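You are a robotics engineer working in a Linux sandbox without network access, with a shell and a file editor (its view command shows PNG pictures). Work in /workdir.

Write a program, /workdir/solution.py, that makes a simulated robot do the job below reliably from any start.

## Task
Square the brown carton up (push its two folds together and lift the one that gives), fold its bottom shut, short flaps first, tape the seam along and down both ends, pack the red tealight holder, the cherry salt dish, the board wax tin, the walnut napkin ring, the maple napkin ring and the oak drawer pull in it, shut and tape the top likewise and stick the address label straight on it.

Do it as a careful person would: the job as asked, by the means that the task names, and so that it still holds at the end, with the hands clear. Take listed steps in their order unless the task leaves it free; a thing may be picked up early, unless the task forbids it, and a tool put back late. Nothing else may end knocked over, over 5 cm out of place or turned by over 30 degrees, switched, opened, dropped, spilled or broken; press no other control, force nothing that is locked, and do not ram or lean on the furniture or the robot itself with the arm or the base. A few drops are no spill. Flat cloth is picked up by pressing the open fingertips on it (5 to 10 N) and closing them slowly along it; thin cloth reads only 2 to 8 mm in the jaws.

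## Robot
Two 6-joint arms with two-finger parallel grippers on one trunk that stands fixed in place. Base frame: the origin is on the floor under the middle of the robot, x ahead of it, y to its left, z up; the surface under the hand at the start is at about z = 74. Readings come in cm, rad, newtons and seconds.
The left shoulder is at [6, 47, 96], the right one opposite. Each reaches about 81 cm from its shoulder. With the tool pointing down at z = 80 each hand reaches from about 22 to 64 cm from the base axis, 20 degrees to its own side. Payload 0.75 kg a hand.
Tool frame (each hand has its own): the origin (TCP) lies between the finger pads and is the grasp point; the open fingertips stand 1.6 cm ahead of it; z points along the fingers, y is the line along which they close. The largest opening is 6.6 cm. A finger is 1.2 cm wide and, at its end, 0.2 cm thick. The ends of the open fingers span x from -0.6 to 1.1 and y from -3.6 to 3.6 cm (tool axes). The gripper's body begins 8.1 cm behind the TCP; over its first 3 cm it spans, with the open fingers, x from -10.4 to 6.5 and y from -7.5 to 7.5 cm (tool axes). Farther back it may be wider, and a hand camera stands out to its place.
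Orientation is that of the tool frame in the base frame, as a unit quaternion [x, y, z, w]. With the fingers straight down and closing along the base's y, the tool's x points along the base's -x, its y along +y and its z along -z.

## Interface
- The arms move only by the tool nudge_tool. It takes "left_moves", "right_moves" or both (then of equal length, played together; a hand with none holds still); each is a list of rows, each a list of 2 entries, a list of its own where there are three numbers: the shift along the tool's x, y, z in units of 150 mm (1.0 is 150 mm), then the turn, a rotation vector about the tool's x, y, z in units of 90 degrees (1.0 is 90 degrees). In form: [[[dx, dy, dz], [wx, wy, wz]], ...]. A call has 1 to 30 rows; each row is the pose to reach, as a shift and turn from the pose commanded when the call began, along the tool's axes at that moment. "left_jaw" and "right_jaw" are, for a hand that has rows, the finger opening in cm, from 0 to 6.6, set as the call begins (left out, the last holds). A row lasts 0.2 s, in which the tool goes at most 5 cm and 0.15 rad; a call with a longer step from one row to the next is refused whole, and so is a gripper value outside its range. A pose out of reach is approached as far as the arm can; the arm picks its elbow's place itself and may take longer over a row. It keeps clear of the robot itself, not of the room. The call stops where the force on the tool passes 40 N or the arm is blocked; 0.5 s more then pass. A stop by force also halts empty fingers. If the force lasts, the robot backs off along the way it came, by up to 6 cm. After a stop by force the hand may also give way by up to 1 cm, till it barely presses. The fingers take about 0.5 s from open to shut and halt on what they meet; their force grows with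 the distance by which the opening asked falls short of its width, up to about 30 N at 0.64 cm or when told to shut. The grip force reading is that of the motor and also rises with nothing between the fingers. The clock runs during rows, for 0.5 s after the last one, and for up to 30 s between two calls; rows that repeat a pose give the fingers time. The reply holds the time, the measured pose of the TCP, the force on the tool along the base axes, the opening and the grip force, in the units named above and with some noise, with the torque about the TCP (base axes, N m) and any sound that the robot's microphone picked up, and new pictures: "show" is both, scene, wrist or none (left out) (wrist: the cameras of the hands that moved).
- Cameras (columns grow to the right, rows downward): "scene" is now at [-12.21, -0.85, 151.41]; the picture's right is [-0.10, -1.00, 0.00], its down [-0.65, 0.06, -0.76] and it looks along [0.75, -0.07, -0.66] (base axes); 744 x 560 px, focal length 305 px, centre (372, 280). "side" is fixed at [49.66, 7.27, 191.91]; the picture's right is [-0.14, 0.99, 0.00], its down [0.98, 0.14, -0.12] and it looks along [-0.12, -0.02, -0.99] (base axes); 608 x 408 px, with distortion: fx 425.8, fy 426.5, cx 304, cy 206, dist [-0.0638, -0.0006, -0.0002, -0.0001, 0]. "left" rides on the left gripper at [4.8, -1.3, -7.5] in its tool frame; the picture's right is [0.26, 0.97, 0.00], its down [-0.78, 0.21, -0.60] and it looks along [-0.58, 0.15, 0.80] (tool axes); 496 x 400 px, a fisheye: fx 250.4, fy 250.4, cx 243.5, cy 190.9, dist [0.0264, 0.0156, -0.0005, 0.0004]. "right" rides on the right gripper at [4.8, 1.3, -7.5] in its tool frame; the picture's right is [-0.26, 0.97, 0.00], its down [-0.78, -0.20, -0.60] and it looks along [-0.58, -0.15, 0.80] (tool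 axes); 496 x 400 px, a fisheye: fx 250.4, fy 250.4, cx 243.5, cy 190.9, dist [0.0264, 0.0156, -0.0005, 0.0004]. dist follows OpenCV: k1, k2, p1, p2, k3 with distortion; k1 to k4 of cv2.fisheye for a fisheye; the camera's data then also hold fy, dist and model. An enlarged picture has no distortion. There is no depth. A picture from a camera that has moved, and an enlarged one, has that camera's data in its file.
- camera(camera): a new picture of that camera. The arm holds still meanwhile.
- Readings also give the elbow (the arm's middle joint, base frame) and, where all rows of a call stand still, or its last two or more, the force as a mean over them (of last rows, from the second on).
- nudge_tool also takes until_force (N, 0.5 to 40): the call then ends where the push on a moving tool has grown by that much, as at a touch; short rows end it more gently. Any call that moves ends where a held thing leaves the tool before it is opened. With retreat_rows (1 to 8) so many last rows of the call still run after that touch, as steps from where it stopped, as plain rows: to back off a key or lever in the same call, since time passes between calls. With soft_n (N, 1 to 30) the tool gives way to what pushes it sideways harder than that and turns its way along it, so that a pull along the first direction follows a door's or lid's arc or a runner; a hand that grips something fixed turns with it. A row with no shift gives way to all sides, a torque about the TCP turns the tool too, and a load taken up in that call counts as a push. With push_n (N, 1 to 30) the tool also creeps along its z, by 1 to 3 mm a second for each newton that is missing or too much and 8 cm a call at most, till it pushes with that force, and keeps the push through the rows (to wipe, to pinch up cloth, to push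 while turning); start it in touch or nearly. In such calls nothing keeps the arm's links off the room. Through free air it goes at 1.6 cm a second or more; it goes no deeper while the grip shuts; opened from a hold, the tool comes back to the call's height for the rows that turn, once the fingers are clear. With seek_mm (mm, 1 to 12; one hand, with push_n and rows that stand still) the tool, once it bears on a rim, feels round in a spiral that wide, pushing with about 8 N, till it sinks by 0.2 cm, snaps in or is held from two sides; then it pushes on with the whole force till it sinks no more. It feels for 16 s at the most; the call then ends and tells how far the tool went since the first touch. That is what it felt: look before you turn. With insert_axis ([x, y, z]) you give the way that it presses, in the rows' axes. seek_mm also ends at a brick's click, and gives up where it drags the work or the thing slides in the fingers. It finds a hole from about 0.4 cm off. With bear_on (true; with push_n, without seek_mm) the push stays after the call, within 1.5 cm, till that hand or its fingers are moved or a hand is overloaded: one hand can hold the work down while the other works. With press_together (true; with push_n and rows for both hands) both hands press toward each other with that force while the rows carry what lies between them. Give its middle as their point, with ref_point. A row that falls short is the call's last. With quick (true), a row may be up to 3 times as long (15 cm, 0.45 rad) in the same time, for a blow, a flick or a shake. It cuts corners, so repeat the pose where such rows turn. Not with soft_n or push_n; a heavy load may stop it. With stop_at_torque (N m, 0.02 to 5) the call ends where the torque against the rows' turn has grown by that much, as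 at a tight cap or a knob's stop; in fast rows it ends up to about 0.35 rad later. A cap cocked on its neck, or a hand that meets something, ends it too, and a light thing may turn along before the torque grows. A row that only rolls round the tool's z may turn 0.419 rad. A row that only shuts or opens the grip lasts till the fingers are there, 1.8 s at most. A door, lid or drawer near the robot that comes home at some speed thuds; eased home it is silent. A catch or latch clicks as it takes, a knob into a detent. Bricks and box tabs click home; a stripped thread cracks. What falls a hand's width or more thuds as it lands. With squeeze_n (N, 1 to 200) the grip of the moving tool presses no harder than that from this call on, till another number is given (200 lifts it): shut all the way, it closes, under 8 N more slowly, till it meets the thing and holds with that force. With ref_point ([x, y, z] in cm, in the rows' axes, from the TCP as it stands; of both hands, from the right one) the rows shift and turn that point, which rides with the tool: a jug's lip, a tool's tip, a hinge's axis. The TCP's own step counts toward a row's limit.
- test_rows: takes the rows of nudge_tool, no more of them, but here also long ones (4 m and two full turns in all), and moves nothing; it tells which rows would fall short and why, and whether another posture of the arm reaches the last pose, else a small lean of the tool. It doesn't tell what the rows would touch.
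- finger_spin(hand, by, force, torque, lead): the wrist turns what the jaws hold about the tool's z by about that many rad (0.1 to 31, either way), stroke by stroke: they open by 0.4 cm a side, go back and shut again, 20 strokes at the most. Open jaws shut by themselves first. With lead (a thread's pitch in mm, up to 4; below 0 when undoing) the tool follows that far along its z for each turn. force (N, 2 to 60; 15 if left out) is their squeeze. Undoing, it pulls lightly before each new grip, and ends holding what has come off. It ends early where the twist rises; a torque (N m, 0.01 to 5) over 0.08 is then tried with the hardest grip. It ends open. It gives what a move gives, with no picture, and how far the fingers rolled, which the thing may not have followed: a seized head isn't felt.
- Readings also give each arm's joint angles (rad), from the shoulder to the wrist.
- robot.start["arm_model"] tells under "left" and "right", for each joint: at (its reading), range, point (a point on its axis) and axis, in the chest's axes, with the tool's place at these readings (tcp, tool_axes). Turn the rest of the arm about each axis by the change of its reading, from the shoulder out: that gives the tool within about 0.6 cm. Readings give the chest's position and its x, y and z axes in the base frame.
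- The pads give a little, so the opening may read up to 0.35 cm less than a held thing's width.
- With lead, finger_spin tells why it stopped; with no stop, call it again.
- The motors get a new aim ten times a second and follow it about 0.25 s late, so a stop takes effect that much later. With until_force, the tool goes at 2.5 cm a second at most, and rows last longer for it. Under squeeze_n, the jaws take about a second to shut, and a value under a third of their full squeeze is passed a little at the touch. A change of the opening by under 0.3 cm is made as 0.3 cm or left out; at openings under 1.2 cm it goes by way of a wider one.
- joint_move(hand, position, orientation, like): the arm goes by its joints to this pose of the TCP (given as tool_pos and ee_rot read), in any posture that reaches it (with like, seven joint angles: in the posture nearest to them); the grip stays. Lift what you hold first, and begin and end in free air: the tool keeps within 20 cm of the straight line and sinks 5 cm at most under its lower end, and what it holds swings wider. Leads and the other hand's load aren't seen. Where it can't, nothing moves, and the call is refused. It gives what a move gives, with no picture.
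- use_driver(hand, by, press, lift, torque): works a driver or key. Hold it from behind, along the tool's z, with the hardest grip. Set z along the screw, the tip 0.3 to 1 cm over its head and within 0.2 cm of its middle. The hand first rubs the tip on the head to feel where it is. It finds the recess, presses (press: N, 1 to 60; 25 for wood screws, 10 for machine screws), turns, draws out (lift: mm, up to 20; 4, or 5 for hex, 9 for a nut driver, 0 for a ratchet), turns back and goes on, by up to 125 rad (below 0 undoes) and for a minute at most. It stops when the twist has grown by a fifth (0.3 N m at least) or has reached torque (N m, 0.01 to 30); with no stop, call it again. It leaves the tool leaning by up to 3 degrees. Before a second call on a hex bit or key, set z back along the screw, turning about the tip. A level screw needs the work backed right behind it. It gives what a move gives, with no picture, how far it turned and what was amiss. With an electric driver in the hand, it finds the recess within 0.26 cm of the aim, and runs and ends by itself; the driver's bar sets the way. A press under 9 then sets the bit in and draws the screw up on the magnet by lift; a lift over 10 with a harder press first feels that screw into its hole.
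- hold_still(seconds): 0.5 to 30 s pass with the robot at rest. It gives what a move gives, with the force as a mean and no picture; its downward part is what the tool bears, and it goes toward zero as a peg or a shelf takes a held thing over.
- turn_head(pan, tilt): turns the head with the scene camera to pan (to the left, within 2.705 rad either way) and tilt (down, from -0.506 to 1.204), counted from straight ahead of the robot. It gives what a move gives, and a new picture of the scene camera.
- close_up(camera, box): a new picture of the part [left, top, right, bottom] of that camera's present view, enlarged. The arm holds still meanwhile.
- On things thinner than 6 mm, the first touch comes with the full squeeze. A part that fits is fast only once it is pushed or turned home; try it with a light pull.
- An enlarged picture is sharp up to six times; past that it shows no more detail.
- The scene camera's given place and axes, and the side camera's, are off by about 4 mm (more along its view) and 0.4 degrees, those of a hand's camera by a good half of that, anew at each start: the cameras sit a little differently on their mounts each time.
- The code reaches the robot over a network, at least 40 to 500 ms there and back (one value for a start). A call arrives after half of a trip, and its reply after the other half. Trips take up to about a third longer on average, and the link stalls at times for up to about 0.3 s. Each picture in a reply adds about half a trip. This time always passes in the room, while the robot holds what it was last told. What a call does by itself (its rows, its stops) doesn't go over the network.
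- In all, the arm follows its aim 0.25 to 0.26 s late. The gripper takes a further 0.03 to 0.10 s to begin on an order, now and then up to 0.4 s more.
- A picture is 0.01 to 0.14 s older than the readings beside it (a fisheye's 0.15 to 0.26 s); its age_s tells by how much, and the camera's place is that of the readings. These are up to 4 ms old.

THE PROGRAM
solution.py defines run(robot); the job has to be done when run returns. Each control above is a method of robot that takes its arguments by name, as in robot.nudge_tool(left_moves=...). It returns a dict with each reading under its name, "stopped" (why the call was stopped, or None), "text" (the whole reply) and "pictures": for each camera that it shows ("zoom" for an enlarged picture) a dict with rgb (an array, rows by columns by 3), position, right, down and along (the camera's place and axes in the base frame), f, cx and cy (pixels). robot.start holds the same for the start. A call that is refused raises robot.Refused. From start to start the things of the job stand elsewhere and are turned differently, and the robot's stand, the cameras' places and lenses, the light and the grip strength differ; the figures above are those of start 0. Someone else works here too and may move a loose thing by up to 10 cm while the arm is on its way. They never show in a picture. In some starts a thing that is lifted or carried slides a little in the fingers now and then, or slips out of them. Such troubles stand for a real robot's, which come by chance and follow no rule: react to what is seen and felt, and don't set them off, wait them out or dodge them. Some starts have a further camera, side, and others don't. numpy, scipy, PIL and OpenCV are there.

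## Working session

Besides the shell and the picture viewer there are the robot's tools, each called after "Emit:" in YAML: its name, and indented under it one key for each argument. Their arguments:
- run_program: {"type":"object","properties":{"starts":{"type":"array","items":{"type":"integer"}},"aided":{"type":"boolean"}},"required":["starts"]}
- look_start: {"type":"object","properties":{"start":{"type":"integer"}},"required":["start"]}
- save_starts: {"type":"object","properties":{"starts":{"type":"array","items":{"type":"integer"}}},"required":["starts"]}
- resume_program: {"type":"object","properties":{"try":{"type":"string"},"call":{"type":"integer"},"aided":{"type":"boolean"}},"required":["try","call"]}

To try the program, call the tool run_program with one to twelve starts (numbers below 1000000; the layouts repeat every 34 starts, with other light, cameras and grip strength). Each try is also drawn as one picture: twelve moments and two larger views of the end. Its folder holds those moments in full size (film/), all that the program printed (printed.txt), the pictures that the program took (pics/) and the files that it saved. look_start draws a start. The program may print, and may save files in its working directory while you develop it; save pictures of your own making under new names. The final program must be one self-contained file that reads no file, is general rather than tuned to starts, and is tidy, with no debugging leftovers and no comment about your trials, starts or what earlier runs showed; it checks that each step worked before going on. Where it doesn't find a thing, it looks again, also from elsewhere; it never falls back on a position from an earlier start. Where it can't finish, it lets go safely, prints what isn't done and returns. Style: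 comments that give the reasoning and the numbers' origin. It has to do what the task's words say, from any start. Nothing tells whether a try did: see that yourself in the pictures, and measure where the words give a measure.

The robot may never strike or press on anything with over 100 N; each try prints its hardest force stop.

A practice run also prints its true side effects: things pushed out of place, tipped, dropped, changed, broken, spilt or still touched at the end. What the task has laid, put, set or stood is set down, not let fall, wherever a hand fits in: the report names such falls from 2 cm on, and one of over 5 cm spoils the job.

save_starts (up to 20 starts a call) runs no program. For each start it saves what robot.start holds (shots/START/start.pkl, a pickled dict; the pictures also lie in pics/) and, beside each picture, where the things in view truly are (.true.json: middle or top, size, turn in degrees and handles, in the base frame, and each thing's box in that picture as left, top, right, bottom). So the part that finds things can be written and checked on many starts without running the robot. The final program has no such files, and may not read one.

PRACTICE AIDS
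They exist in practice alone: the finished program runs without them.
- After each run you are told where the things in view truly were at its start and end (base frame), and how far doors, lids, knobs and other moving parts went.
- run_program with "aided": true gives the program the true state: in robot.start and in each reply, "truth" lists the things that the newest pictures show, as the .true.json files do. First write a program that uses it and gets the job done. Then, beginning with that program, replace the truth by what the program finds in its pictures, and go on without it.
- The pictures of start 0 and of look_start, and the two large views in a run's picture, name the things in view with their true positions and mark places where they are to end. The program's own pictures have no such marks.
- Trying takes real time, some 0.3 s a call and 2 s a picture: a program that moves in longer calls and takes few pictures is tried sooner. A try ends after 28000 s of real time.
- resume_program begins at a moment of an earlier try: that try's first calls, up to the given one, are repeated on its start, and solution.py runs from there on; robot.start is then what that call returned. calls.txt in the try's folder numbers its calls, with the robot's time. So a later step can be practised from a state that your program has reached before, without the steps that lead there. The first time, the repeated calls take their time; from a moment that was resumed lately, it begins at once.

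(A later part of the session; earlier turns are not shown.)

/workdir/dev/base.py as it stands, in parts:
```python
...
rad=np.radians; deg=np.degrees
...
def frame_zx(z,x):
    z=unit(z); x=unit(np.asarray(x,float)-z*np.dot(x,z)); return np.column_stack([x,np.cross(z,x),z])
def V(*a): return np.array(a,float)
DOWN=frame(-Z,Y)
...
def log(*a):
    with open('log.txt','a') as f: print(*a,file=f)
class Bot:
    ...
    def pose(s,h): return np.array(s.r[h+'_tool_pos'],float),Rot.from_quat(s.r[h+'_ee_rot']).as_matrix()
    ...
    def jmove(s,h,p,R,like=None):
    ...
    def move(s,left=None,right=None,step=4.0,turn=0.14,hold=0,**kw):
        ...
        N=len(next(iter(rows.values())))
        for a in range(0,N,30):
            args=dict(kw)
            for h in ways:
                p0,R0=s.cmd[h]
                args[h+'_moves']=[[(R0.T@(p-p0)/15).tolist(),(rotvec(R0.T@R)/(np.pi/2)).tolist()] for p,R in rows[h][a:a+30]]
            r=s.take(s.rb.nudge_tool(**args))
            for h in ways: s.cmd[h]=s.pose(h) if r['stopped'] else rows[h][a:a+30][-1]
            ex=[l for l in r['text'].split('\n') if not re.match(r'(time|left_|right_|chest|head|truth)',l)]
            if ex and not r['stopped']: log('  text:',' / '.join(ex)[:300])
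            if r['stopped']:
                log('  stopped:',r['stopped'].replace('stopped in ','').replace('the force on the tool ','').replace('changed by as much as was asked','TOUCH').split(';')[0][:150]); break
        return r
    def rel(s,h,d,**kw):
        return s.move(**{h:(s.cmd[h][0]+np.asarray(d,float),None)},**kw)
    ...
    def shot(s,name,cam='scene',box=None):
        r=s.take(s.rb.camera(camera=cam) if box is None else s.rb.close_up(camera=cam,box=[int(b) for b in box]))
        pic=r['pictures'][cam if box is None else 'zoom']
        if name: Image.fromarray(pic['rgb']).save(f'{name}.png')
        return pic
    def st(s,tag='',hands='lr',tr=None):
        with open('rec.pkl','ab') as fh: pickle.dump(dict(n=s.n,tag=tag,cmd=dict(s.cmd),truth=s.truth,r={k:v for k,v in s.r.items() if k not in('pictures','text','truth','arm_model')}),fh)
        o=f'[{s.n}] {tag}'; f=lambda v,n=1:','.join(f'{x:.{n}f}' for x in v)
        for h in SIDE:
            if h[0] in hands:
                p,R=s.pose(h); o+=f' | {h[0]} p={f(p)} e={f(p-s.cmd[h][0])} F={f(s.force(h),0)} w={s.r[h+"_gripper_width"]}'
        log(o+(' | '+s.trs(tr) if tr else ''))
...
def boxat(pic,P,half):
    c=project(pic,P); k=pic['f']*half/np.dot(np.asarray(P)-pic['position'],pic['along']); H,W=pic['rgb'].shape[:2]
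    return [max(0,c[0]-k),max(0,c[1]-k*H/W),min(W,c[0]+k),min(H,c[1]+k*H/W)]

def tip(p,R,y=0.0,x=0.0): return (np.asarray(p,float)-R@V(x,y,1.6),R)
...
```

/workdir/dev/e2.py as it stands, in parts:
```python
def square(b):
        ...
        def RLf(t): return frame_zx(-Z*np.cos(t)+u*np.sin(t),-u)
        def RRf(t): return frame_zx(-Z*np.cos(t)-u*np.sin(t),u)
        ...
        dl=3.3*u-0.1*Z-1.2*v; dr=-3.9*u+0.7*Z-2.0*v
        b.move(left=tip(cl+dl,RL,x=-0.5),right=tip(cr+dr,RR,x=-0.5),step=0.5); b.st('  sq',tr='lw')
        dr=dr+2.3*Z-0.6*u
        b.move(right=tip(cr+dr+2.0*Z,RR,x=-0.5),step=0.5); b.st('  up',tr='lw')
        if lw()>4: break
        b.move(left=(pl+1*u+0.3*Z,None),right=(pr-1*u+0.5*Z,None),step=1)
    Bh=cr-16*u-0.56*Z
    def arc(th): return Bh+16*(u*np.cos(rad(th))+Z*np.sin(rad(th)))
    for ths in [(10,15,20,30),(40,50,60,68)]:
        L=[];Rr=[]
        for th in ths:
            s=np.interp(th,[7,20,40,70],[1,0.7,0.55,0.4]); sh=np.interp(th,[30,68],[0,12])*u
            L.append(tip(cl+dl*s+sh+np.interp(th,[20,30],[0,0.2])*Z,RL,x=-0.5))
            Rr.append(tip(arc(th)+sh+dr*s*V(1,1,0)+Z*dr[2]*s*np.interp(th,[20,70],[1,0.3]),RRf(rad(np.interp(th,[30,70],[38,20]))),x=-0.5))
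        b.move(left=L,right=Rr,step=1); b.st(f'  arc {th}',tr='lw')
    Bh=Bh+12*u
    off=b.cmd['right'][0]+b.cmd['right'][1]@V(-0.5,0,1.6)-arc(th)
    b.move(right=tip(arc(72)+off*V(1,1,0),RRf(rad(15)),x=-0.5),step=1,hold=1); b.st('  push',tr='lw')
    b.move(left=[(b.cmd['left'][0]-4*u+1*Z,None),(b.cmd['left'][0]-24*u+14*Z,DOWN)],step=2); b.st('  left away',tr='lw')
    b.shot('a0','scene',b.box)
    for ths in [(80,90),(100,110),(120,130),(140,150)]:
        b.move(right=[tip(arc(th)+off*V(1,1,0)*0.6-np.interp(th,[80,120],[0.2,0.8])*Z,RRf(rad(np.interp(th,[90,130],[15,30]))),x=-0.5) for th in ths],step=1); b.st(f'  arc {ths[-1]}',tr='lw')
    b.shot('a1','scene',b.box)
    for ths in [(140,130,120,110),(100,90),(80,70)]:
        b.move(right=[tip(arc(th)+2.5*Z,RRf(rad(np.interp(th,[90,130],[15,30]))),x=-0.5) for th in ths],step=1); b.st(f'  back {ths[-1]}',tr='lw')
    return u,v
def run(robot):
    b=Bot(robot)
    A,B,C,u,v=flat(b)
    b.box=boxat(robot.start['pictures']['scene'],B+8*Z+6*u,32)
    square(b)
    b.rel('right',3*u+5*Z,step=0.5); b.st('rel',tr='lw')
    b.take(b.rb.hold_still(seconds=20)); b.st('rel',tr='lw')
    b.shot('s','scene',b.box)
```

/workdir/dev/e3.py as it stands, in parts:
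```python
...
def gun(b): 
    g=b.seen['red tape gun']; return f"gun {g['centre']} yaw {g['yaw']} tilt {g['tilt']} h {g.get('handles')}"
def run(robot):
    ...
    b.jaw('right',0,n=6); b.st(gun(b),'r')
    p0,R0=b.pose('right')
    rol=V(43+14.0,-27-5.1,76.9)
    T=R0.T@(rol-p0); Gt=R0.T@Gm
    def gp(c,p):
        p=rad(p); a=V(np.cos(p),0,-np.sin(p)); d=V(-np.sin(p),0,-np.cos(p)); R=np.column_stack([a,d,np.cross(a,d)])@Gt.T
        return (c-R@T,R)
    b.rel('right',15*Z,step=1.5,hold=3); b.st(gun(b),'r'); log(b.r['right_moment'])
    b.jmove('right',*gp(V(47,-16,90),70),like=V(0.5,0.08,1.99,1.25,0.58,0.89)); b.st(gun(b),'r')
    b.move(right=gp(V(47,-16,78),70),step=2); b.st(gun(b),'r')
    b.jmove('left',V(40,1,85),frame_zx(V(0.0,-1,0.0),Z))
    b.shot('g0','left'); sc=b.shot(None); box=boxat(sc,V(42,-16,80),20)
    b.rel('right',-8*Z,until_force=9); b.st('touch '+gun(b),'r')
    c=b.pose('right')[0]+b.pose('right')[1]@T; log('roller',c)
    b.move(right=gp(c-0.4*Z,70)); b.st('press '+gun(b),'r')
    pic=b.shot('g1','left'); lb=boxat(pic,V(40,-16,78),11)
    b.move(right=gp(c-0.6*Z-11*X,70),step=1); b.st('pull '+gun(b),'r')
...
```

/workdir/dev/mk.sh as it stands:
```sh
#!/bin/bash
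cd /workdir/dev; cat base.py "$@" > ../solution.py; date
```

View /tmp/m.png

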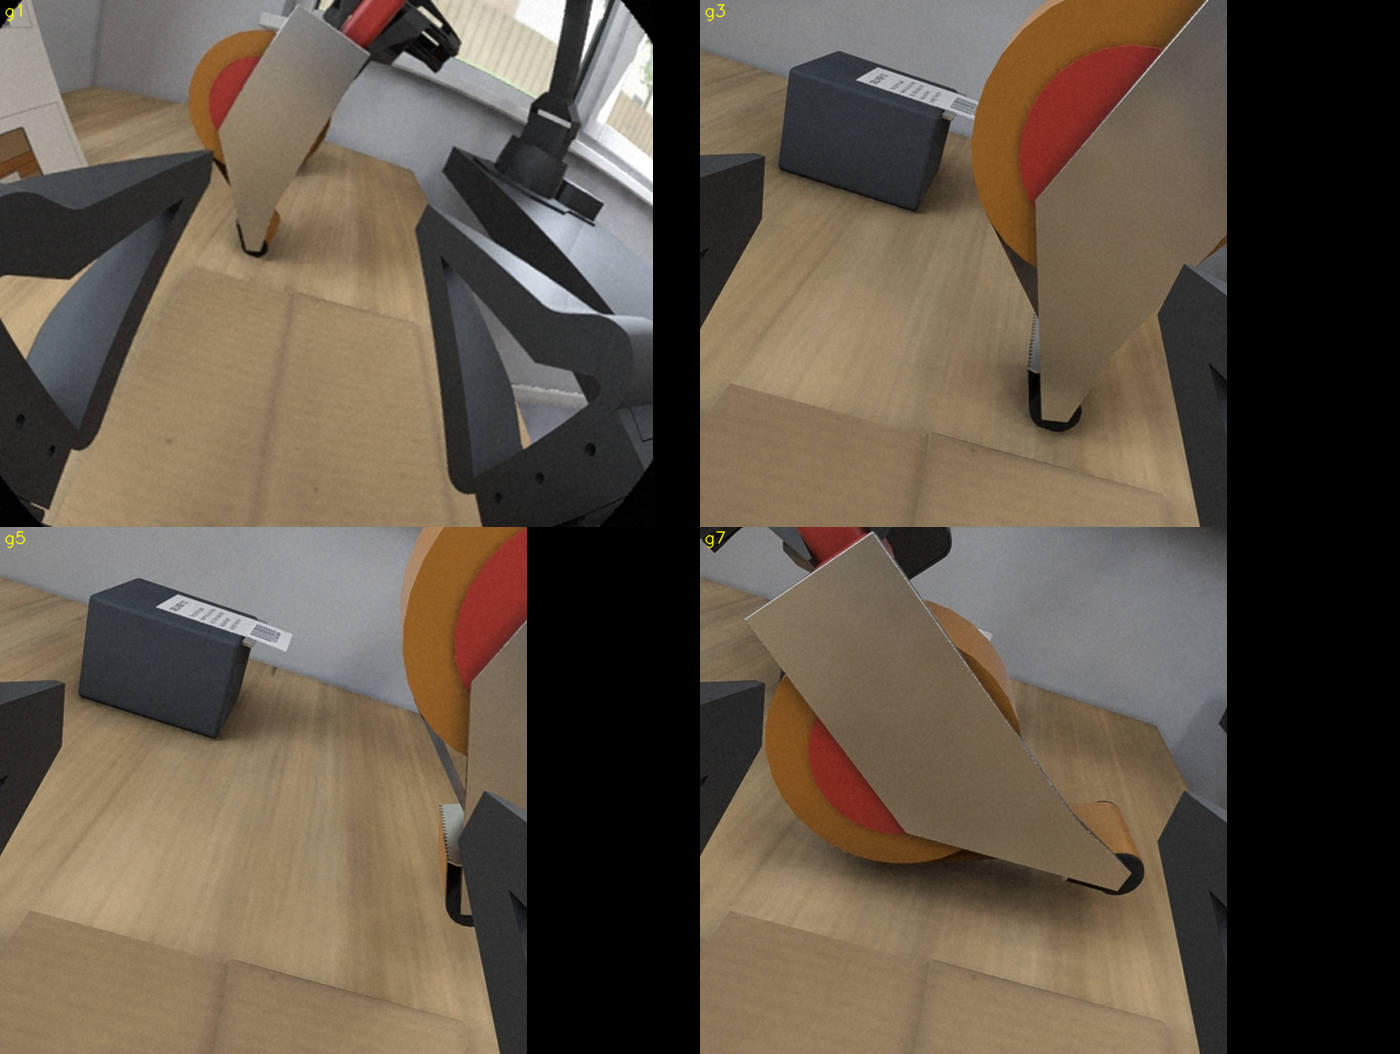

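```bash
cd /workdir/dev; grep -h "text:" ../runs/024_start27/log.txt | head -2
python3 - <<'E'
s=open('base.py').read()
s=s.replace("""if not re.match(r'(time|left_|right_|chest|head|truth)',l)]""","""if not re.match(r'(time|left_|right_|chest|head|truth)',l) and 'joints allow' not in l and l.strip()]""")
s=s.replace("if ex and not r['stopped']: log(","if r['stopped']: ex=[l for l in ex if r['stopped'][:20] not in l]\n            if ex: log(")
open('base.py','w').write(s)
e=open('e3.py').read()
head=e[:e.index("    b.jmove('right',*gp(V(47,-16,90),70)")]
open('e4.py','w').write(head+'''
    b.jmove('right',*gp(V(47,-3,90),70),like=V(0.5,0.08,1.99,1.25,0.58,0.89)); b.st(gun(b),'r')
    b.move(right=gp(V(47,-3,76),70),step=2); b.st(gun(b),'r')
    RL=frame_zx(V(0,-0.5,-0.86),Y)
    b.move(left=tip(V(38,18,78),RL),left_jaw=0)
    b.rel('left',-5*Z,until_force=8); b.rel('left',-0.3*Z); b.st('hold','l')
    sc=b.shot(None); box=boxat(sc,V(40,-3,78),16)
    b.rel('right',-8*Z,until_force=9); b.st('touch '+gun(b),'r')
    c=b.pose('right')[0]+b.pose('right')[1]@T; log('roller',c)
    b.move(right=gp(c-0.6*Z,70)); b.st('press '+gun(b),'r')
    pic=b.shot('g1','left'); lb=boxat(pic,V(40,-3,77),13)
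    b.move(right=gp(c-0.8*Z-11*X,70),step=1); b.st('pull '+gun(b),'r')
    b.shot('g3','left',lb); b.shot('g4','scene',box)
    b.move(right=gp(c+3*Z-14*X,70),step=1); b.st('lift '+gun(b),'r')
    b.shot('g5','left',lb)
    b.move(right=gp(c+3*Z-14*X,110),step=1,turn=0.07); b.st('110 '+gun(b),'r')
    b.shot('g6','left',lb)
    b.move(right=gp(c+3*Z-14*X,135),step=1,turn=0.07); b.st('135 '+gun(b),'r')
    b.shot('g7','left',lb)
    b.move(right=gp(c+3*Z-17*X,135),step=1,turn=0.07); b.st('140 '+gun(b),'r')
    b.shot('g8','left',lb); b.shot('g9','scene',box)
    log([k for k in b.seen if 'carton' not in k])
''')
E
./mk.sh e4.py
```

```text
  text: right joints allow a turn about the tool's z of: [1.396, -4.538]
  text: right joints allow a turn about the tool's z of: [0.349, -5.76]
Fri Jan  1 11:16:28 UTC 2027
```

Emit:
run_program:
  starts: [27]
  aided: true

```text
start 27: the program ran to its end; ended at 45 s after 26 calls; force stops 0; side effects: carton left is still touched; order gun is still touched; picture: runs/025_start27/film.png
truly, at the start (base frame, cm): brown carton middle [37.0, 18.4, 74.2], turned -89.0 degrees; red tealight holder middle [51.9, 47.2, 76.9], turned -100.0 degrees; brown carton inside top [32.6, 18.3, 82.3], turned -89.0 degrees; cherry salt dish middle [33.2, 41.6, 76.7], turned -100.0 degrees; board wax tin middle [50.4, 38.6, 76.3], turned -100.0 degrees; walnut napkin ring middle [34.8, 50.3, 76.7], turned -100.0 degrees; maple napkin ring middle [41.8, 40.1, 76.7], turned -100.0 degrees; oak drawer pull middle [43.4, 48.7, 76.9], turned -100.0 degrees; address label middle [49.7, -41.0, 81.5], turned -90.0 degrees; brown carton back bottom flap middle [28.3, 2.2, 75.1], turned to 0.0 degrees (shut 90.0, open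 0.0); brown carton back wall middle [37.4, 2.4, 75.1], turned to 178.0 degrees (shut 90.0, open 0.0); brown carton back top flap middle [46.5, 2.6, 75.1], turned to 0.0 degrees (shut 90.0, open 0.0); brown carton front bottom flap middle [27.9, 18.2, 74.2], turned to 0.0 degrees (shut 90.0, open 0.0); brown carton left bottom flap middle [28.2, 21.2, 74.8], turned to 0.0 degrees (shut 90.0, open 0.0); brown carton left wall middle [37.0, 21.4, 74.8], turned to 2.0 degrees (shut 90.0, open 0.0); brown carton front top flap middle [46.2, 18.6, 74.2], turned to 0.0 degrees (shut 90.0, open 0.0)
truly, at the end (base frame, cm): red tealight holder middle [51.9, 47.2, 76.9], turned -100.0 degrees; brown carton inside top [32.9, 18.1, 82.4], turned -89.0 degrees; cherry salt dish middle [33.2, 41.6, 76.7], turned -100.0 degrees; board wax tin middle [50.4, 38.6, 76.3], turned -100.0 degrees; walnut napkin ring middle [34.8, 50.3, 76.7], turned -100.0 degrees; maple napkin ring middle [41.8, 40.1, 76.7], turned -100.0 degrees; oak drawer pull middle [43.4, 48.7, 76.9], turned -100.0 degrees; address label middle [49.7, -41.0, 81.5], turned -90.0 degrees; brown carton left wall middle [37.3, 21.2, 75.0], turned to 2.0 degrees (shut 90.0, open 0.0); brown carton left top flap middle [46.0, 21.3, 75.0], turned to 0.0 degrees (shut 90.0, open 0.0); red tape gun middle [45.1, -3.7, 83.9], turned 178.0 degrees; brown carton front top flap middle [46.5, 18.3, 74.3], turned to 0.0 degrees (shut 90.0, open 0.0); brown carton left bottom flap middle [28.6, 21.1, 75.0], turned to 0.0 degrees (shut 90.0, open 0.0); brown carton front bottom flap middle [28.2, 18.1, 74.3], turned to 0.0 degrees (shut 90.0, open 0.0); brown carton back top flap middle [46.7, 2.3, 75.1], turned to 0.5 degrees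 (shut 90.0, open 0.0); brown carton back wall middle [37.5, 2.2, 75.1], turned to 178.0 degrees (shut 90.0, open 0.0)
truly, parts that move: brown carton back bottom flap turns from 90 (shut) to 0 (open) degrees: 0 at the start, 0 to 0 on the way, 0 at the end; brown carton back wall turns from 90 (shut) to 0 (open) degrees: 178 at the start, 178 to 178 on the way, 178 at the end; brown carton back top flap turns from 90 (shut) to 0 (open) degrees: 0 at the start, 0 to 0.5 on the way, 0.5 at the end; brown carton front bottom flap turns from 90 (shut) to 0 (open) degrees: 0 at the start, 0 to 0 on the way, 0 at the end; brown carton left bottom flap turns from 90 (shut) to 0 (open) degrees: 0 at the start, 0 to 0 on the way, 0 at the end; brown carton left wall turns from 90 (shut) to 0 (open) degrees: 2 at the start, 2 to 2 on the way, 2 at the end; brown carton front top flap turns from 90 (shut) to 0 (open) degrees: 0 at the start, 0 to 0 on the way, 0 at the end; brown carton left top flap turns from 90 (shut) to 0 (open) degrees: 0 at the start, 0 to 0 on the way, 0 at the end
```

```bash
cd /workdir; dev/L 200; python3 dev/util.py 3 520 'g*.png'
```

```text
runs/025_start27
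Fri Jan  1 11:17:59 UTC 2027
[2] gun [43.0, -27.0, 76.9] yaw 0.0 tilt 0 h [[33.6, -28.7, 76.9]] | r p=36.6,-28.5,90.1 e=-0.1,0.2,-0.1 F=2,2,-0 w=5.0
[3] gun [43.0, -27.0, 76.9] yaw 0.0 tilt 0 h [[33.6, -28.7, 76.9]] | r p=36.4,-28.5,76.0 e=-0.3,0.2,0.2 F=-2,-1,6 w=5.0
[4] gun [43.0, -27.8, 76.9] yaw -1.0 tilt 0 h [[33.6, -29.3, 76.9]] | r p=36.4,-28.2,76.0 e=-0.3,0.5,0.2 F=-3,-1,6 w=2.18
[5] gun [41.4, -29.1, 89.2] yaw -2.0 tilt 6 h [[32.1, -30.5, 90.1]] | r p=36.1,-29.0,89.7 e=-0.6,-0.3,-1.1 F=0,1,-7 w=2.18
[0.03, 0.27, 0.09]
[6] gun [46.5, -2.8, 104.7] yaw 5.0 tilt 91 h [[42.2, -3.1, 113.2]] | r p=43.3,-2.3,108.7 e=-0.3,-0.2,-2.0 F=-5,-4,-5 w=2.18
[7] gun [46.7, -2.3, 92.3] yaw 13.0 tilt 93 h [[42.3, -2.9, 100.6]] | r p=43.4,-2.3,95.7 e=-0.2,-0.2,-1.0 F=1,0,-2 w=2.18
  stopped: row 2 (left hand): TOUCH
[10] hold | l p=38.1,19.0,76.5 e=0.0,-0.0,0.3 F=-3,2,6 w=0.0
  stopped: row 1 (right hand): TOUCH
[12] touch gun [46.9, -2.1, 91.5] yaw 14.0 tilt 94 h [[42.3, -2.8, 99.8]] | r p=43.5,-2.2,94.8 e=0.0,0.0,0.0 F=0,1,3 w=2.18
roller [46.55 -3.18 74.07]
[13] press gun [46.8, -2.2, 91.5] yaw 14.0 tilt 94 h [[42.2, -2.9, 99.8]] | r p=43.4,-2.3,94.7 e=0.2,0.1,0.6 F=3,2,5 w=2.18
[15] pull gun [36.3, -2.1, 91.5] yaw 13.0 tilt 94 h [[31.4, -2.8, 99.7]] | r p=32.6,-2.3,94.4 e=0.4,-0.0,0.5 F=3,2,2 w=2.18
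[18] lift gun [32.4, -2.4, 93.3] yaw 7.0 tilt 92 h [[28.1, -2.7, 101.7]] | r p=29.1,-2.3,96.7 e=-0.0,-0.0,-1.0 F=3,4,-6 w=2.18
[20] 110 gun [43.1, -3.2, 90.0] yaw 175.0 tilt 92 h [[45.0, -3.6, 99.3]] | r p=43.0,-2.7,94.6 e=-0.3,-0.4,-0.5 F=-4,-4,-3 w=2.17
[22] 135 gun [47.7, -3.7, 84.1] yaw 179.0 tilt 92 h [[53.1, -3.8, 91.9]] | r p=49.9,-2.8,88.1 e=0.0,-0.5,-0.8 F=-8,-4,-3 w=2.17
[24] 140 gun [45.2, -3.7, 83.9] yaw 178.0 tilt 92 h [[50.8, -4.0, 91.5]] | r p=47.1,-2.9,87.6 e=0.2,-0.6,-1.2 F=9,4,-1 w=2.17
['red tealight holder', 'cherry salt dish', 'board wax tin', 'walnut napkin ring', 'maple napkin ring', 'oak drawer pull', 'address label', 'red tape gun', 'label feeder', 'order board']
8
```

View /tmp/m.png

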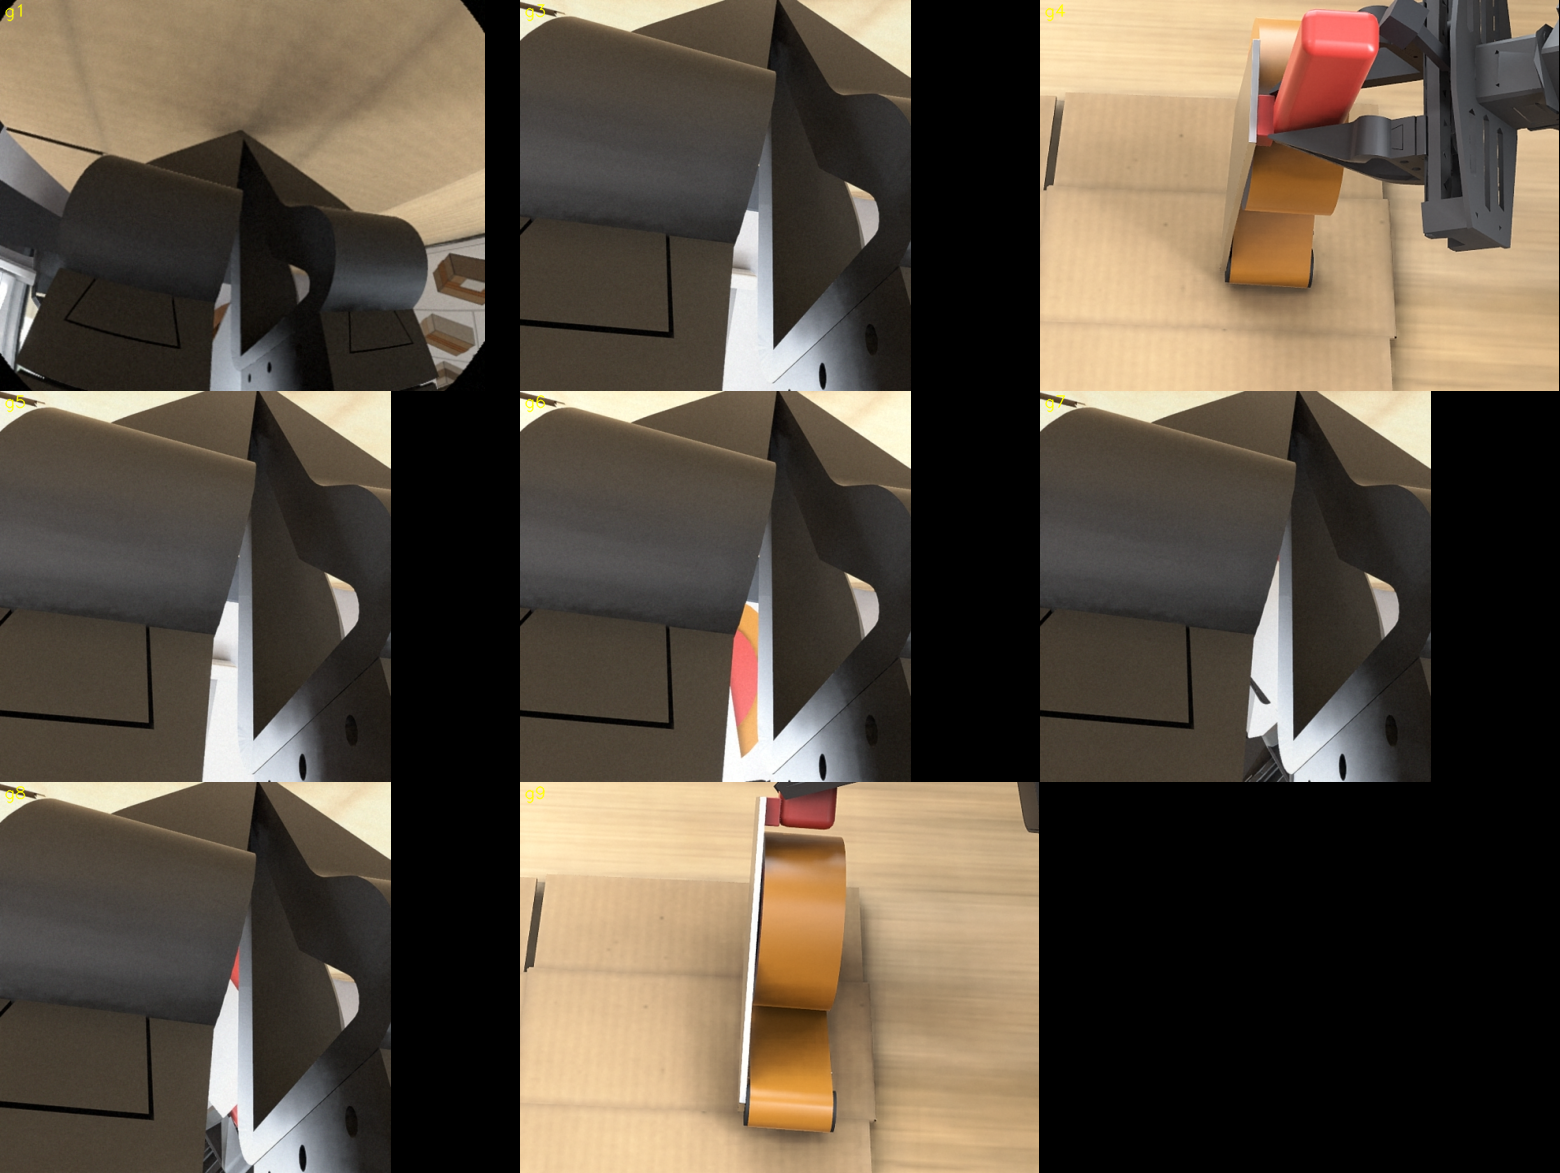

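```bash
cd /workdir/dev; python3 - <<'E'
e=open('e2.py').read()
a=e.index("    b.move(right=tip(arc(72)")
open('e5.py','w').write(e[:a]+'''    b.move(right=tip(arc(72)+off*V(1,1,0),RRf(rad(15)),x=-0.5),step=1,hold=8,push_n=9,bear_on=True); b.st('  push',tr='lw')
    b.move(left=[(b.cmd['left'][0]-4*u+1*Z,None),(b.cmd['left'][0]-24*u+14*Z,DOWN)],step=2); b.st('  left away',tr='lw')
    b.shot('a0','scene',b.box)
    for ths in [(76,80,85,90),(95,100,105,110),(115,120,125,130),(135,140,145)]:
        b.move(right=[tip(arc(th)+off*V(1,1,0)*np.interp(th,[72,130],[1,0]),RRf(rad(15)),x=-0.5) for th in ths],step=0.7,push_n=10,bear_on=True); b.st(f'  arc {ths[-1]}',tr='lw')
        b.shot(f'a{ths[-1]}','scene',b.box)
    for ths in [(140,130,120,110),(100,90)]:
        b.move(right=[tip(arc(th)+1.5*Z,RRf(rad(15)),x=-0.5) for th in ths],step=1); b.st(f'  back {ths[-1]}',tr='lw')
    return u,v
'''+e[e.index('def run('):])
E
./mk.sh e5.py
```

```text
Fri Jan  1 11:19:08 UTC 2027
```

Emit:
run_program:
  starts: [27]
  aided: true

```text
start 27: the program ran to its end; ended at 67 s after 25 calls; force stops 0; side effects: none; picture: runs/026_start27/film.png
truly, at the start (base frame, cm): brown carton middle [37.0, 18.4, 74.2], turned -89.0 degrees; red tealight holder middle [51.9, 47.2, 76.9], turned -100.0 degrees; brown carton inside top [32.6, 18.3, 82.3], turned -89.0 degrees; cherry salt dish middle [33.2, 41.6, 76.7], turned -100.0 degrees; board wax tin middle [50.4, 38.6, 76.3], turned -100.0 degrees; walnut napkin ring middle [34.8, 50.3, 76.7], turned -100.0 degrees; maple napkin ring middle [41.8, 40.1, 76.7], turned -100.0 degrees; oak drawer pull middle [43.4, 48.7, 76.9], turned -100.0 degrees; address label middle [49.7, -41.0, 81.5], turned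 -90.0 degrees; brown carton back bottom flap middle [28.3, 2.2, 75.1], turned to 0.0 degrees (shut 90.0, open 0.0); brown carton back wall middle [37.4, 2.4, 75.1], turned to 178.0 degrees (shut 90.0, open 0.0); brown carton back top flap middle [46.5, 2.6, 75.1], turned to 0.0 degrees (shut 90.0, open 0.0); brown carton front bottom flap middle [27.9, 18.2, 74.2], turned to 0.0 degrees (shut 90.0, open 0.0); brown carton left bottom flap middle [28.2, 21.2, 74.8], turned to 0.0 degrees (shut 90.0, open 0.0); brown carton left wall middle [37.0, 21.4, 74.8], turned to 2.0 degrees (shut 90.0, open 0.0); brown carton front top flap middle [46.2, 18.6, 74.2], turned to 0.0 degrees (shut 90.0, open 0.0)
truly, at the end (base frame, cm): brown carton middle [37.4, 15.0, 74.2], turned -89.0 degrees; red tealight holder middle [51.9, 47.2, 76.9], turned -100.0 degrees; brown carton inside top [32.9, 14.9, 82.3], turned -89.0 degrees; cherry salt dish middle [33.2, 41.6, 76.7], turned -100.0 degrees; board wax tin middle [50.4, 38.6, 76.3], turned -100.0 degrees; walnut napkin ring middle [34.8, 50.3, 76.7], turned -100.0 degrees; maple napkin ring middle [41.8, 40.1, 76.7], turned -100.0 degrees; oak drawer pull middle [43.4, 48.7, 76.9], turned -100.0 degrees; address label middle [49.7, -41.0, 81.5], turned -90.0 degrees; brown carton right wall middle [37.6, -4.0, 74.5], turned to 2.0 degrees (shut 90.0, open 0.0); brown carton back wall middle [37.6, -1.0, 75.1], turned to 178.0 degrees (shut 90.0, open 0.0); brown carton right top flap middle [46.3, -3.9, 74.5], turned to -0.0 degrees (shut 90.0, open 0.0); brown carton right bottom flap middle [28.9, -4.1, 74.5], turned to -0.0 degrees (shut 90.0, open 0.0); order board middle [42.6, 44.4, 74.6], turned -100.0 degrees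; brown carton back top flap middle [46.7, -0.9, 75.1], turned to 0.0 degrees (shut 90.0, open 0.0); brown carton back bottom flap middle [28.4, -1.1, 75.1], turned to 0.0 degrees (shut 90.0, open 0.0)
truly, parts that move: brown carton back bottom flap turns from 90 (shut) to 0 (open) degrees: 0 at the start, 0 to 0 on the way, 0 at the end; brown carton back wall turns from 90 (shut) to 0 (open) degrees: 178 at the start, 110 to 178 on the way, 178 at the end; brown carton back top flap turns from 90 (shut) to 0 (open) degrees: 0 at the start, 0 to 0 on the way, 0 at the end; brown carton front bottom flap turns from 90 (shut) to 0 (open) degrees: 0 at the start, 0 to 0 on the way, 0 at the end; brown carton left bottom flap turns from 90 (shut) to 0 (open) degrees: 0 at the start, 0 to 0 on the way, 0 at the end; brown carton left wall turns from 90 (shut) to 0 (open) degrees: 2 at the start, 2 to 70 on the way, 2 at the end; brown carton front top flap turns from 90 (shut) to 0 (open) degrees: 0 at the start, 0 to 0 on the way, 0 at the end; brown carton left top flap turns from 90 (shut) to 0 (open) degrees: 0 at the start, 0 to 0 on the way, 0 at the end
```

```bash
cd /workdir; dev/L 220; python3 dev/util.py 3 480 'a0.png' 'a9*.png' 'a1*.png' s.png
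```

```text
runs/026_start27
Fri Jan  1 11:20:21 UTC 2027
[1]  | l p=36.6,32.5,77.5 e=-0.2,0.3,0.1 F=-2,1,1 w=0.0 | r p=37.5,-11.2,77.9 e=-0.1,0.4,0.6 F=1,-0,1 w=0.0
  stopped: row 1 (left hand): TOUCH
[2] down | l p=36.7,32.4,75.5 e=0.0,0.0,0.0 F=-2,1,6 w=0.0
  stopped: row 1 (right hand): TOUCH
[3] down | r p=37.3,-11.3,75.2 e=0.0,0.0,0.0 F=-2,-2,5 w=0.0
[5] touch | l p=36.5,31.5,75.5 e=-0.3,1.6,-0.1 F=-14,16,19 w=0.0 | r p=37.5,-9.2,75.5 e=0.1,-0.0,0.2 F=-2,-3,1 w=0.0 | C [37.0, 19.2, 74.2] yaw -88 tilt 0 lw=2
[6]   sq | l p=37.0,30.5,75.6 e=1.6,2.4,0.2 F=0,16,12 w=0.0 | r p=39.1,-9.2,75.5 e=3.6,-3.8,-0.7 F=-1,-22,5 w=0.0 | C [37.1, 19.0, 74.2] yaw -89 tilt 0 lw=2
[7]   up | l p=37.0,30.6,75.6 e=1.6,2.4,0.2 F=-1,20,12 w=0.0 | r p=38.6,-8.6,78.5 e=3.1,-3.9,-2.1 F=0,-18,-0 w=0.0 | C [37.2, 19.0, 74.2] yaw -89 tilt 0 lw=12
[8]   arc 30 | l p=36.8,30.8,75.6 e=1.0,1.4,-0.0 F=2,9,4 w=0.0 | r p=38.4,-6.5,83.3 e=2.2,-2.3,-1.2 F=-0,-11,2 w=0.0 | C [37.1, 19.0, 74.2] yaw -89 tilt 0 lw=31
[9]   arc 68 | l p=37.7,20.0,75.9 e=1.4,1.9,0.2 F=-4,14,11 w=0.0 | r p=37.6,-10.0,90.0 e=0.9,-1.0,-0.5 F=-1,-5,3 w=0.0 | C [37.6, 8.3, 74.2] yaw -90 tilt 0 lw=63
[10]   push | l p=37.4,19.6,75.7 e=1.1,1.5,0.1 F=-1,9,5 w=0.0 | r p=38.1,-8.5,90.9 e=1.4,-0.7,0.2 F=-1,-8,10 w=0.0 | C [37.5, 7.6, 74.2] yaw -90 tilt 0 lw=70
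[11]   left away | l p=35.4,42.0,89.1 e=-0.5,-0.1,-0.5 F=1,0,-3 w=0.0 | r p=37.0,-7.2,89.1 e=0.3,0.6,-1.6 F=0,-0,1 w=0.0 | C [37.5, 12.9, 74.2] yaw -89 tilt 0 lw=21
[13]   arc 90 | l p=35.4,42.0,89.2 e=-0.4,-0.0,-0.5 F=0,-1,-3 w=0.0 | r p=36.9,-2.1,86.2 e=0.0,1.4,-5.2 F=-4,-4,-1 w=0.0 | C [37.5, 12.9, 74.2] yaw -89 tilt 0 lw=21
[15]   arc 110 | l p=35.5,42.0,89.3 e=-0.4,-0.1,-0.4 F=0,-0,-2 w=0.0 | r p=37.3,3.7,81.2 e=0.2,2.4,-9.3 F=-4,-6,0 w=0.0 | C [37.5, 13.2, 74.2] yaw -89 tilt 0 lw=17
  text: right hand out of reach, approached as far as the arm can: row 8 (row 8: joint 2 at its end (1 is at the shoulder); short by 0.1 cm and 0.0 rad)
[17]   arc 130 | l p=35.5,42.0,89.3 e=-0.4,-0.1,-0.3 F=0,-1,-2 w=0.0 | r p=38.4,9.0,77.1 e=1.1,3.5,-10.6 F=-5,-12,17 w=0.0 | C [38.4, 16.4, 74.2] yaw -89 tilt 0 lw=2
  text: right hand out of reach, approached as far as the arm can: row 1 (row 1: joint 2 at its end (1 is at the shoulder); short by 0.4 cm and 0.0 rad)
[19]   arc 145 | l p=35.5,42.0,89.4 e=-0.3,-0.1,-0.3 F=1,-0,-2 w=0.0 | r p=38.4,9.1,77.1 e=1.2,0.7,-7.5 F=-6,-10,9 w=0.0 | C [38.4, 16.4, 74.2] yaw -89 tilt 0 lw=2
[21]   back 110 | l p=35.6,42.0,89.4 e=-0.3,-0.0,-0.3 F=1,-1,-2 w=0.0 | r p=37.3,1.3,81.4 e=-0.1,0.5,-10.6 F=5,6,-1 w=0.0 | C [37.4, 15.0, 74.2] yaw -89 tilt 0 lw=2
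[22]   back 90 | l p=35.6,42.0,89.5 e=-0.3,-0.0,-0.2 F=1,-1,-1 w=0.0 | r p=37.5,-4.1,82.7 e=0.1,0.6,-10.3 F=4,5,-1 w=0.0 | C [37.4, 15.0, 74.2] yaw -89 tilt 0
[23] rel | l p=35.6,42.1,89.5 e=-0.2,-0.0,-0.2 F=1,-0,-1 w=0.0 | r p=37.6,-6.9,87.8 e=0.1,0.8,-10.1 F=4,4,-2 w=0.0 | C [37.4, 15.0, 74.2] yaw -89 tilt 0 lw=2
[24] rel | l p=35.7,42.1,89.6 e=-0.2,-0.0,-0.0 F=1,0,0 w=0.0 | r p=37.5,-7.1,88.1 e=0.0,0.7,-9.8 F=0,1,-1 w=0.0 | C [37.4, 15.0, 74.2] yaw -89 tilt 0 lw=2
6
```

View /tmp/m.png

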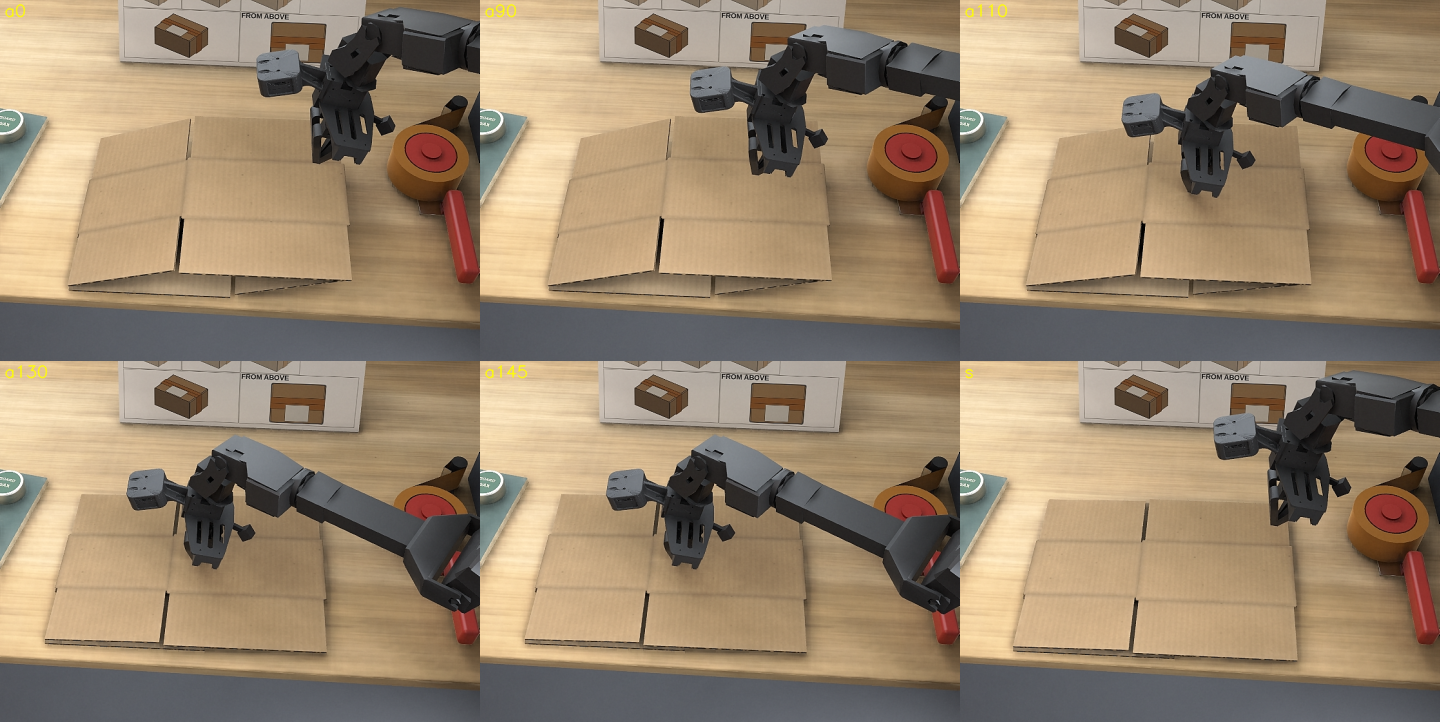

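```bash
cd /workdir/dev; python3 - <<'E'
e=open('e2.py').read()
a=e.index("    for ths in [(10,15")
open('e5.py','w').write(e[:a]+'''    for ths in [(10,15,20,30),(40,50,60,68),(75,82,88)]:
        L=[];Rr=[]
        for th in ths:
            s=np.interp(th,[7,20,40,70],[1,0.7,0.55,0.4]); sh=np.interp(th,[30,68],[0,14])*u
            L.append(tip(cl+dl*s+sh+np.interp(th,[20,30,50,75],[0,0.2,0.4,2.5])*Z+u*np.interp(th,[50,68,88],[0,0.7,0.2]),RLf(rad(np.interp(th,[45,80],[31,52]))),x=-0.5))
            Rr.append(tip(arc(th)+sh+dr*s*V(1,1,0)+Z*dr[2]*s*np.interp(th,[20,70,88],[1,0.3,0.1]),RRf(rad(np.interp(th,[30,70],[38,20]))),x=-0.5))
        b.move(left=L,right=Rr,step=1); b.st(f'  arc {th}',tr='lw')
    Bh=Bh+14*u
    b.shot('a0','scene',b.box)
    off=b.cmd['right'][0]+b.cmd['right'][1]@V(-0.5,0,1.6)-arc(th)
    b.move(right=tip(arc(92)+off*V(1,1,0),RRf(rad(15)),x=-0.5),step=1,hold=8,push_n=15,bear_on=True); b.st('  push',tr='lw')
    b.move(left=[(b.cmd['left'][0]-4*u+1*Z,None),(b.cmd['left'][0]-24*u+14*Z,DOWN)],step=2); b.st('  left away',tr='lw')
    b.shot('a1','scene',b.box)
    if lw()<60: return
    for ths in [(95,100,105,110),(115,120,125,130),(135,140,145)]:
        b.move(right=[tip(arc(th)+off*V(1,1,0)*np.interp(th,[92,130],[1,0]),RRf(rad(15)),x=-0.5) for th in ths],step=0.7,push_n=12,bear_on=True); b.st(f'  arc {ths[-1]}',tr='lw')
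        b.shot(f'a{ths[-1]}','scene',b.box)
    for ths in [(140,130,120,110),(100,90)]:
        b.move(right=[tip(arc(th)+1.5*Z,RRf(rad(15)),x=-0.5) for th in ths],step=1); b.st(f'  back {ths[-1]}',tr='lw')
    return u,v
'''+e[e.index('def run('):])
E
./mk.sh e5.py
```

```text
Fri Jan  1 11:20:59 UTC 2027
```

Emit:
run_program:
  starts: [27]
  aided: true

```text
start 27: the program ran to its end; ended at 69 s after 25 calls; force stops 0; side effects: none; picture: runs/027_start27/film.png
truly, at the start (base frame, cm): brown carton middle [37.0, 18.4, 74.2], turned -89.0 degrees; red tealight holder middle [51.9, 47.2, 76.9], turned -100.0 degrees; brown carton inside top [32.6, 18.3, 82.3], turned -89.0 degrees; cherry salt dish middle [33.2, 41.6, 76.7], turned -100.0 degrees; board wax tin middle [50.4, 38.6, 76.3], turned -100.0 degrees; walnut napkin ring middle [34.8, 50.3, 76.7], turned -100.0 degrees; maple napkin ring middle [41.8, 40.1, 76.7], turned -100.0 degrees; oak drawer pull middle [43.4, 48.7, 76.9], turned -100.0 degrees; address label middle [49.7, -41.0, 81.5], turned -90.0 degrees; brown carton back bottom flap middle [28.3, 2.2, 75.1], turned to 0.0 degrees (shut 90.0, open 0.0); brown carton back wall middle [37.4, 2.4, 75.1], turned to 178.0 degrees (shut 90.0, open 0.0); brown carton back top flap middle [46.5, 2.6, 75.1], turned to 0.0 degrees (shut 90.0, open 0.0); brown carton front bottom flap middle [27.9, 18.2, 74.2], turned to 0.0 degrees (shut 90.0, open 0.0); brown carton left bottom flap middle [28.2, 21.2, 74.8], turned to 0.0 degrees (shut 90.0, open 0.0); brown carton left wall middle [37.0, 21.4, 74.8], turned to 2.0 degrees (shut 90.0, open 0.0); brown carton front top flap middle [46.2, 18.6, 74.2], turned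 to 0.0 degrees (shut 90.0, open 0.0)
truly, at the end (base frame, cm): brown carton middle [38.8, 7.2, 74.2], turned -93.0 degrees; red tealight holder middle [51.9, 47.2, 76.9], turned -100.0 degrees; brown carton inside top [34.3, 7.4, 82.3], turned -93.0 degrees; cherry salt dish middle [33.2, 41.6, 76.7], turned -100.0 degrees; board wax tin middle [50.4, 38.6, 76.3], turned -100.0 degrees; walnut napkin ring middle [34.8, 50.3, 76.7], turned -100.0 degrees; maple napkin ring middle [41.8, 40.1, 76.7], turned -100.0 degrees; oak drawer pull middle [43.4, 48.7, 76.9], turned -100.0 degrees; address label middle [49.7, -41.0, 81.5], turned -90.0 degrees; brown carton right wall middle [38.2, -4.0, 82.4], turned to 90.0 degrees (shut 90.0, open 0.0); brown carton right top flap middle [46.9, -4.4, 82.3], turned to -0.0 degrees (shut 90.0, open 0.0); brown carton right bottom flap middle [29.5, -3.5, 82.3], turned to -0.0 degrees (shut 90.0, open 0.0); brown carton back wall middle [38.8, 7.2, 90.5], turned to 90.0 degrees (shut 90.0, open 0.0); order board middle [42.6, 44.4, 74.6], turned -100.0 degrees; brown carton back top flap middle [47.9, 6.7, 90.5], turned to 0.0 degrees (shut 90.0, open 0.0); brown carton back bottom flap middle [29.6, 7.7, 90.5], turned to 0.0 degrees (shut 90.0, open 0.0)
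truly, parts that move: brown carton back bottom flap turns from 90 (shut) to 0 (open) degrees: 0 at the start, 0 to 0 on the way, 0 at the end; brown carton back wall turns from 90 (shut) to 0 (open) degrees: 178 at the start, 45 to 178 on the way, 90 at the end; brown carton back top flap turns from 90 (shut) to 0 (open) degrees: 0 at the start, 0 to 0 on the way, 0 at the end; brown carton front bottom flap turns from 90 (shut) to 0 (open) degrees: 0 at the start, 0 to 0 on the way, 0 at the end; brown carton left bottom flap turns from 90 (shut) to 0 (open) degrees: 0 at the start, 0 to 0 on the way, -0 at the end; brown carton left wall turns from 90 (shut) to 0 (open) degrees: 2 at the start, 2 to 104.3 on the way, 104.3 at the end; brown carton front top flap turns from 90 (shut) to 0 (open) degrees: 0 at the start, 0 to 0.1 on the way, 0.1 at the end; brown carton left top flap turns from 90 (shut) to 0 (open) degrees: 0 at the start, 0 to 0 on the way, -0 at the end
```

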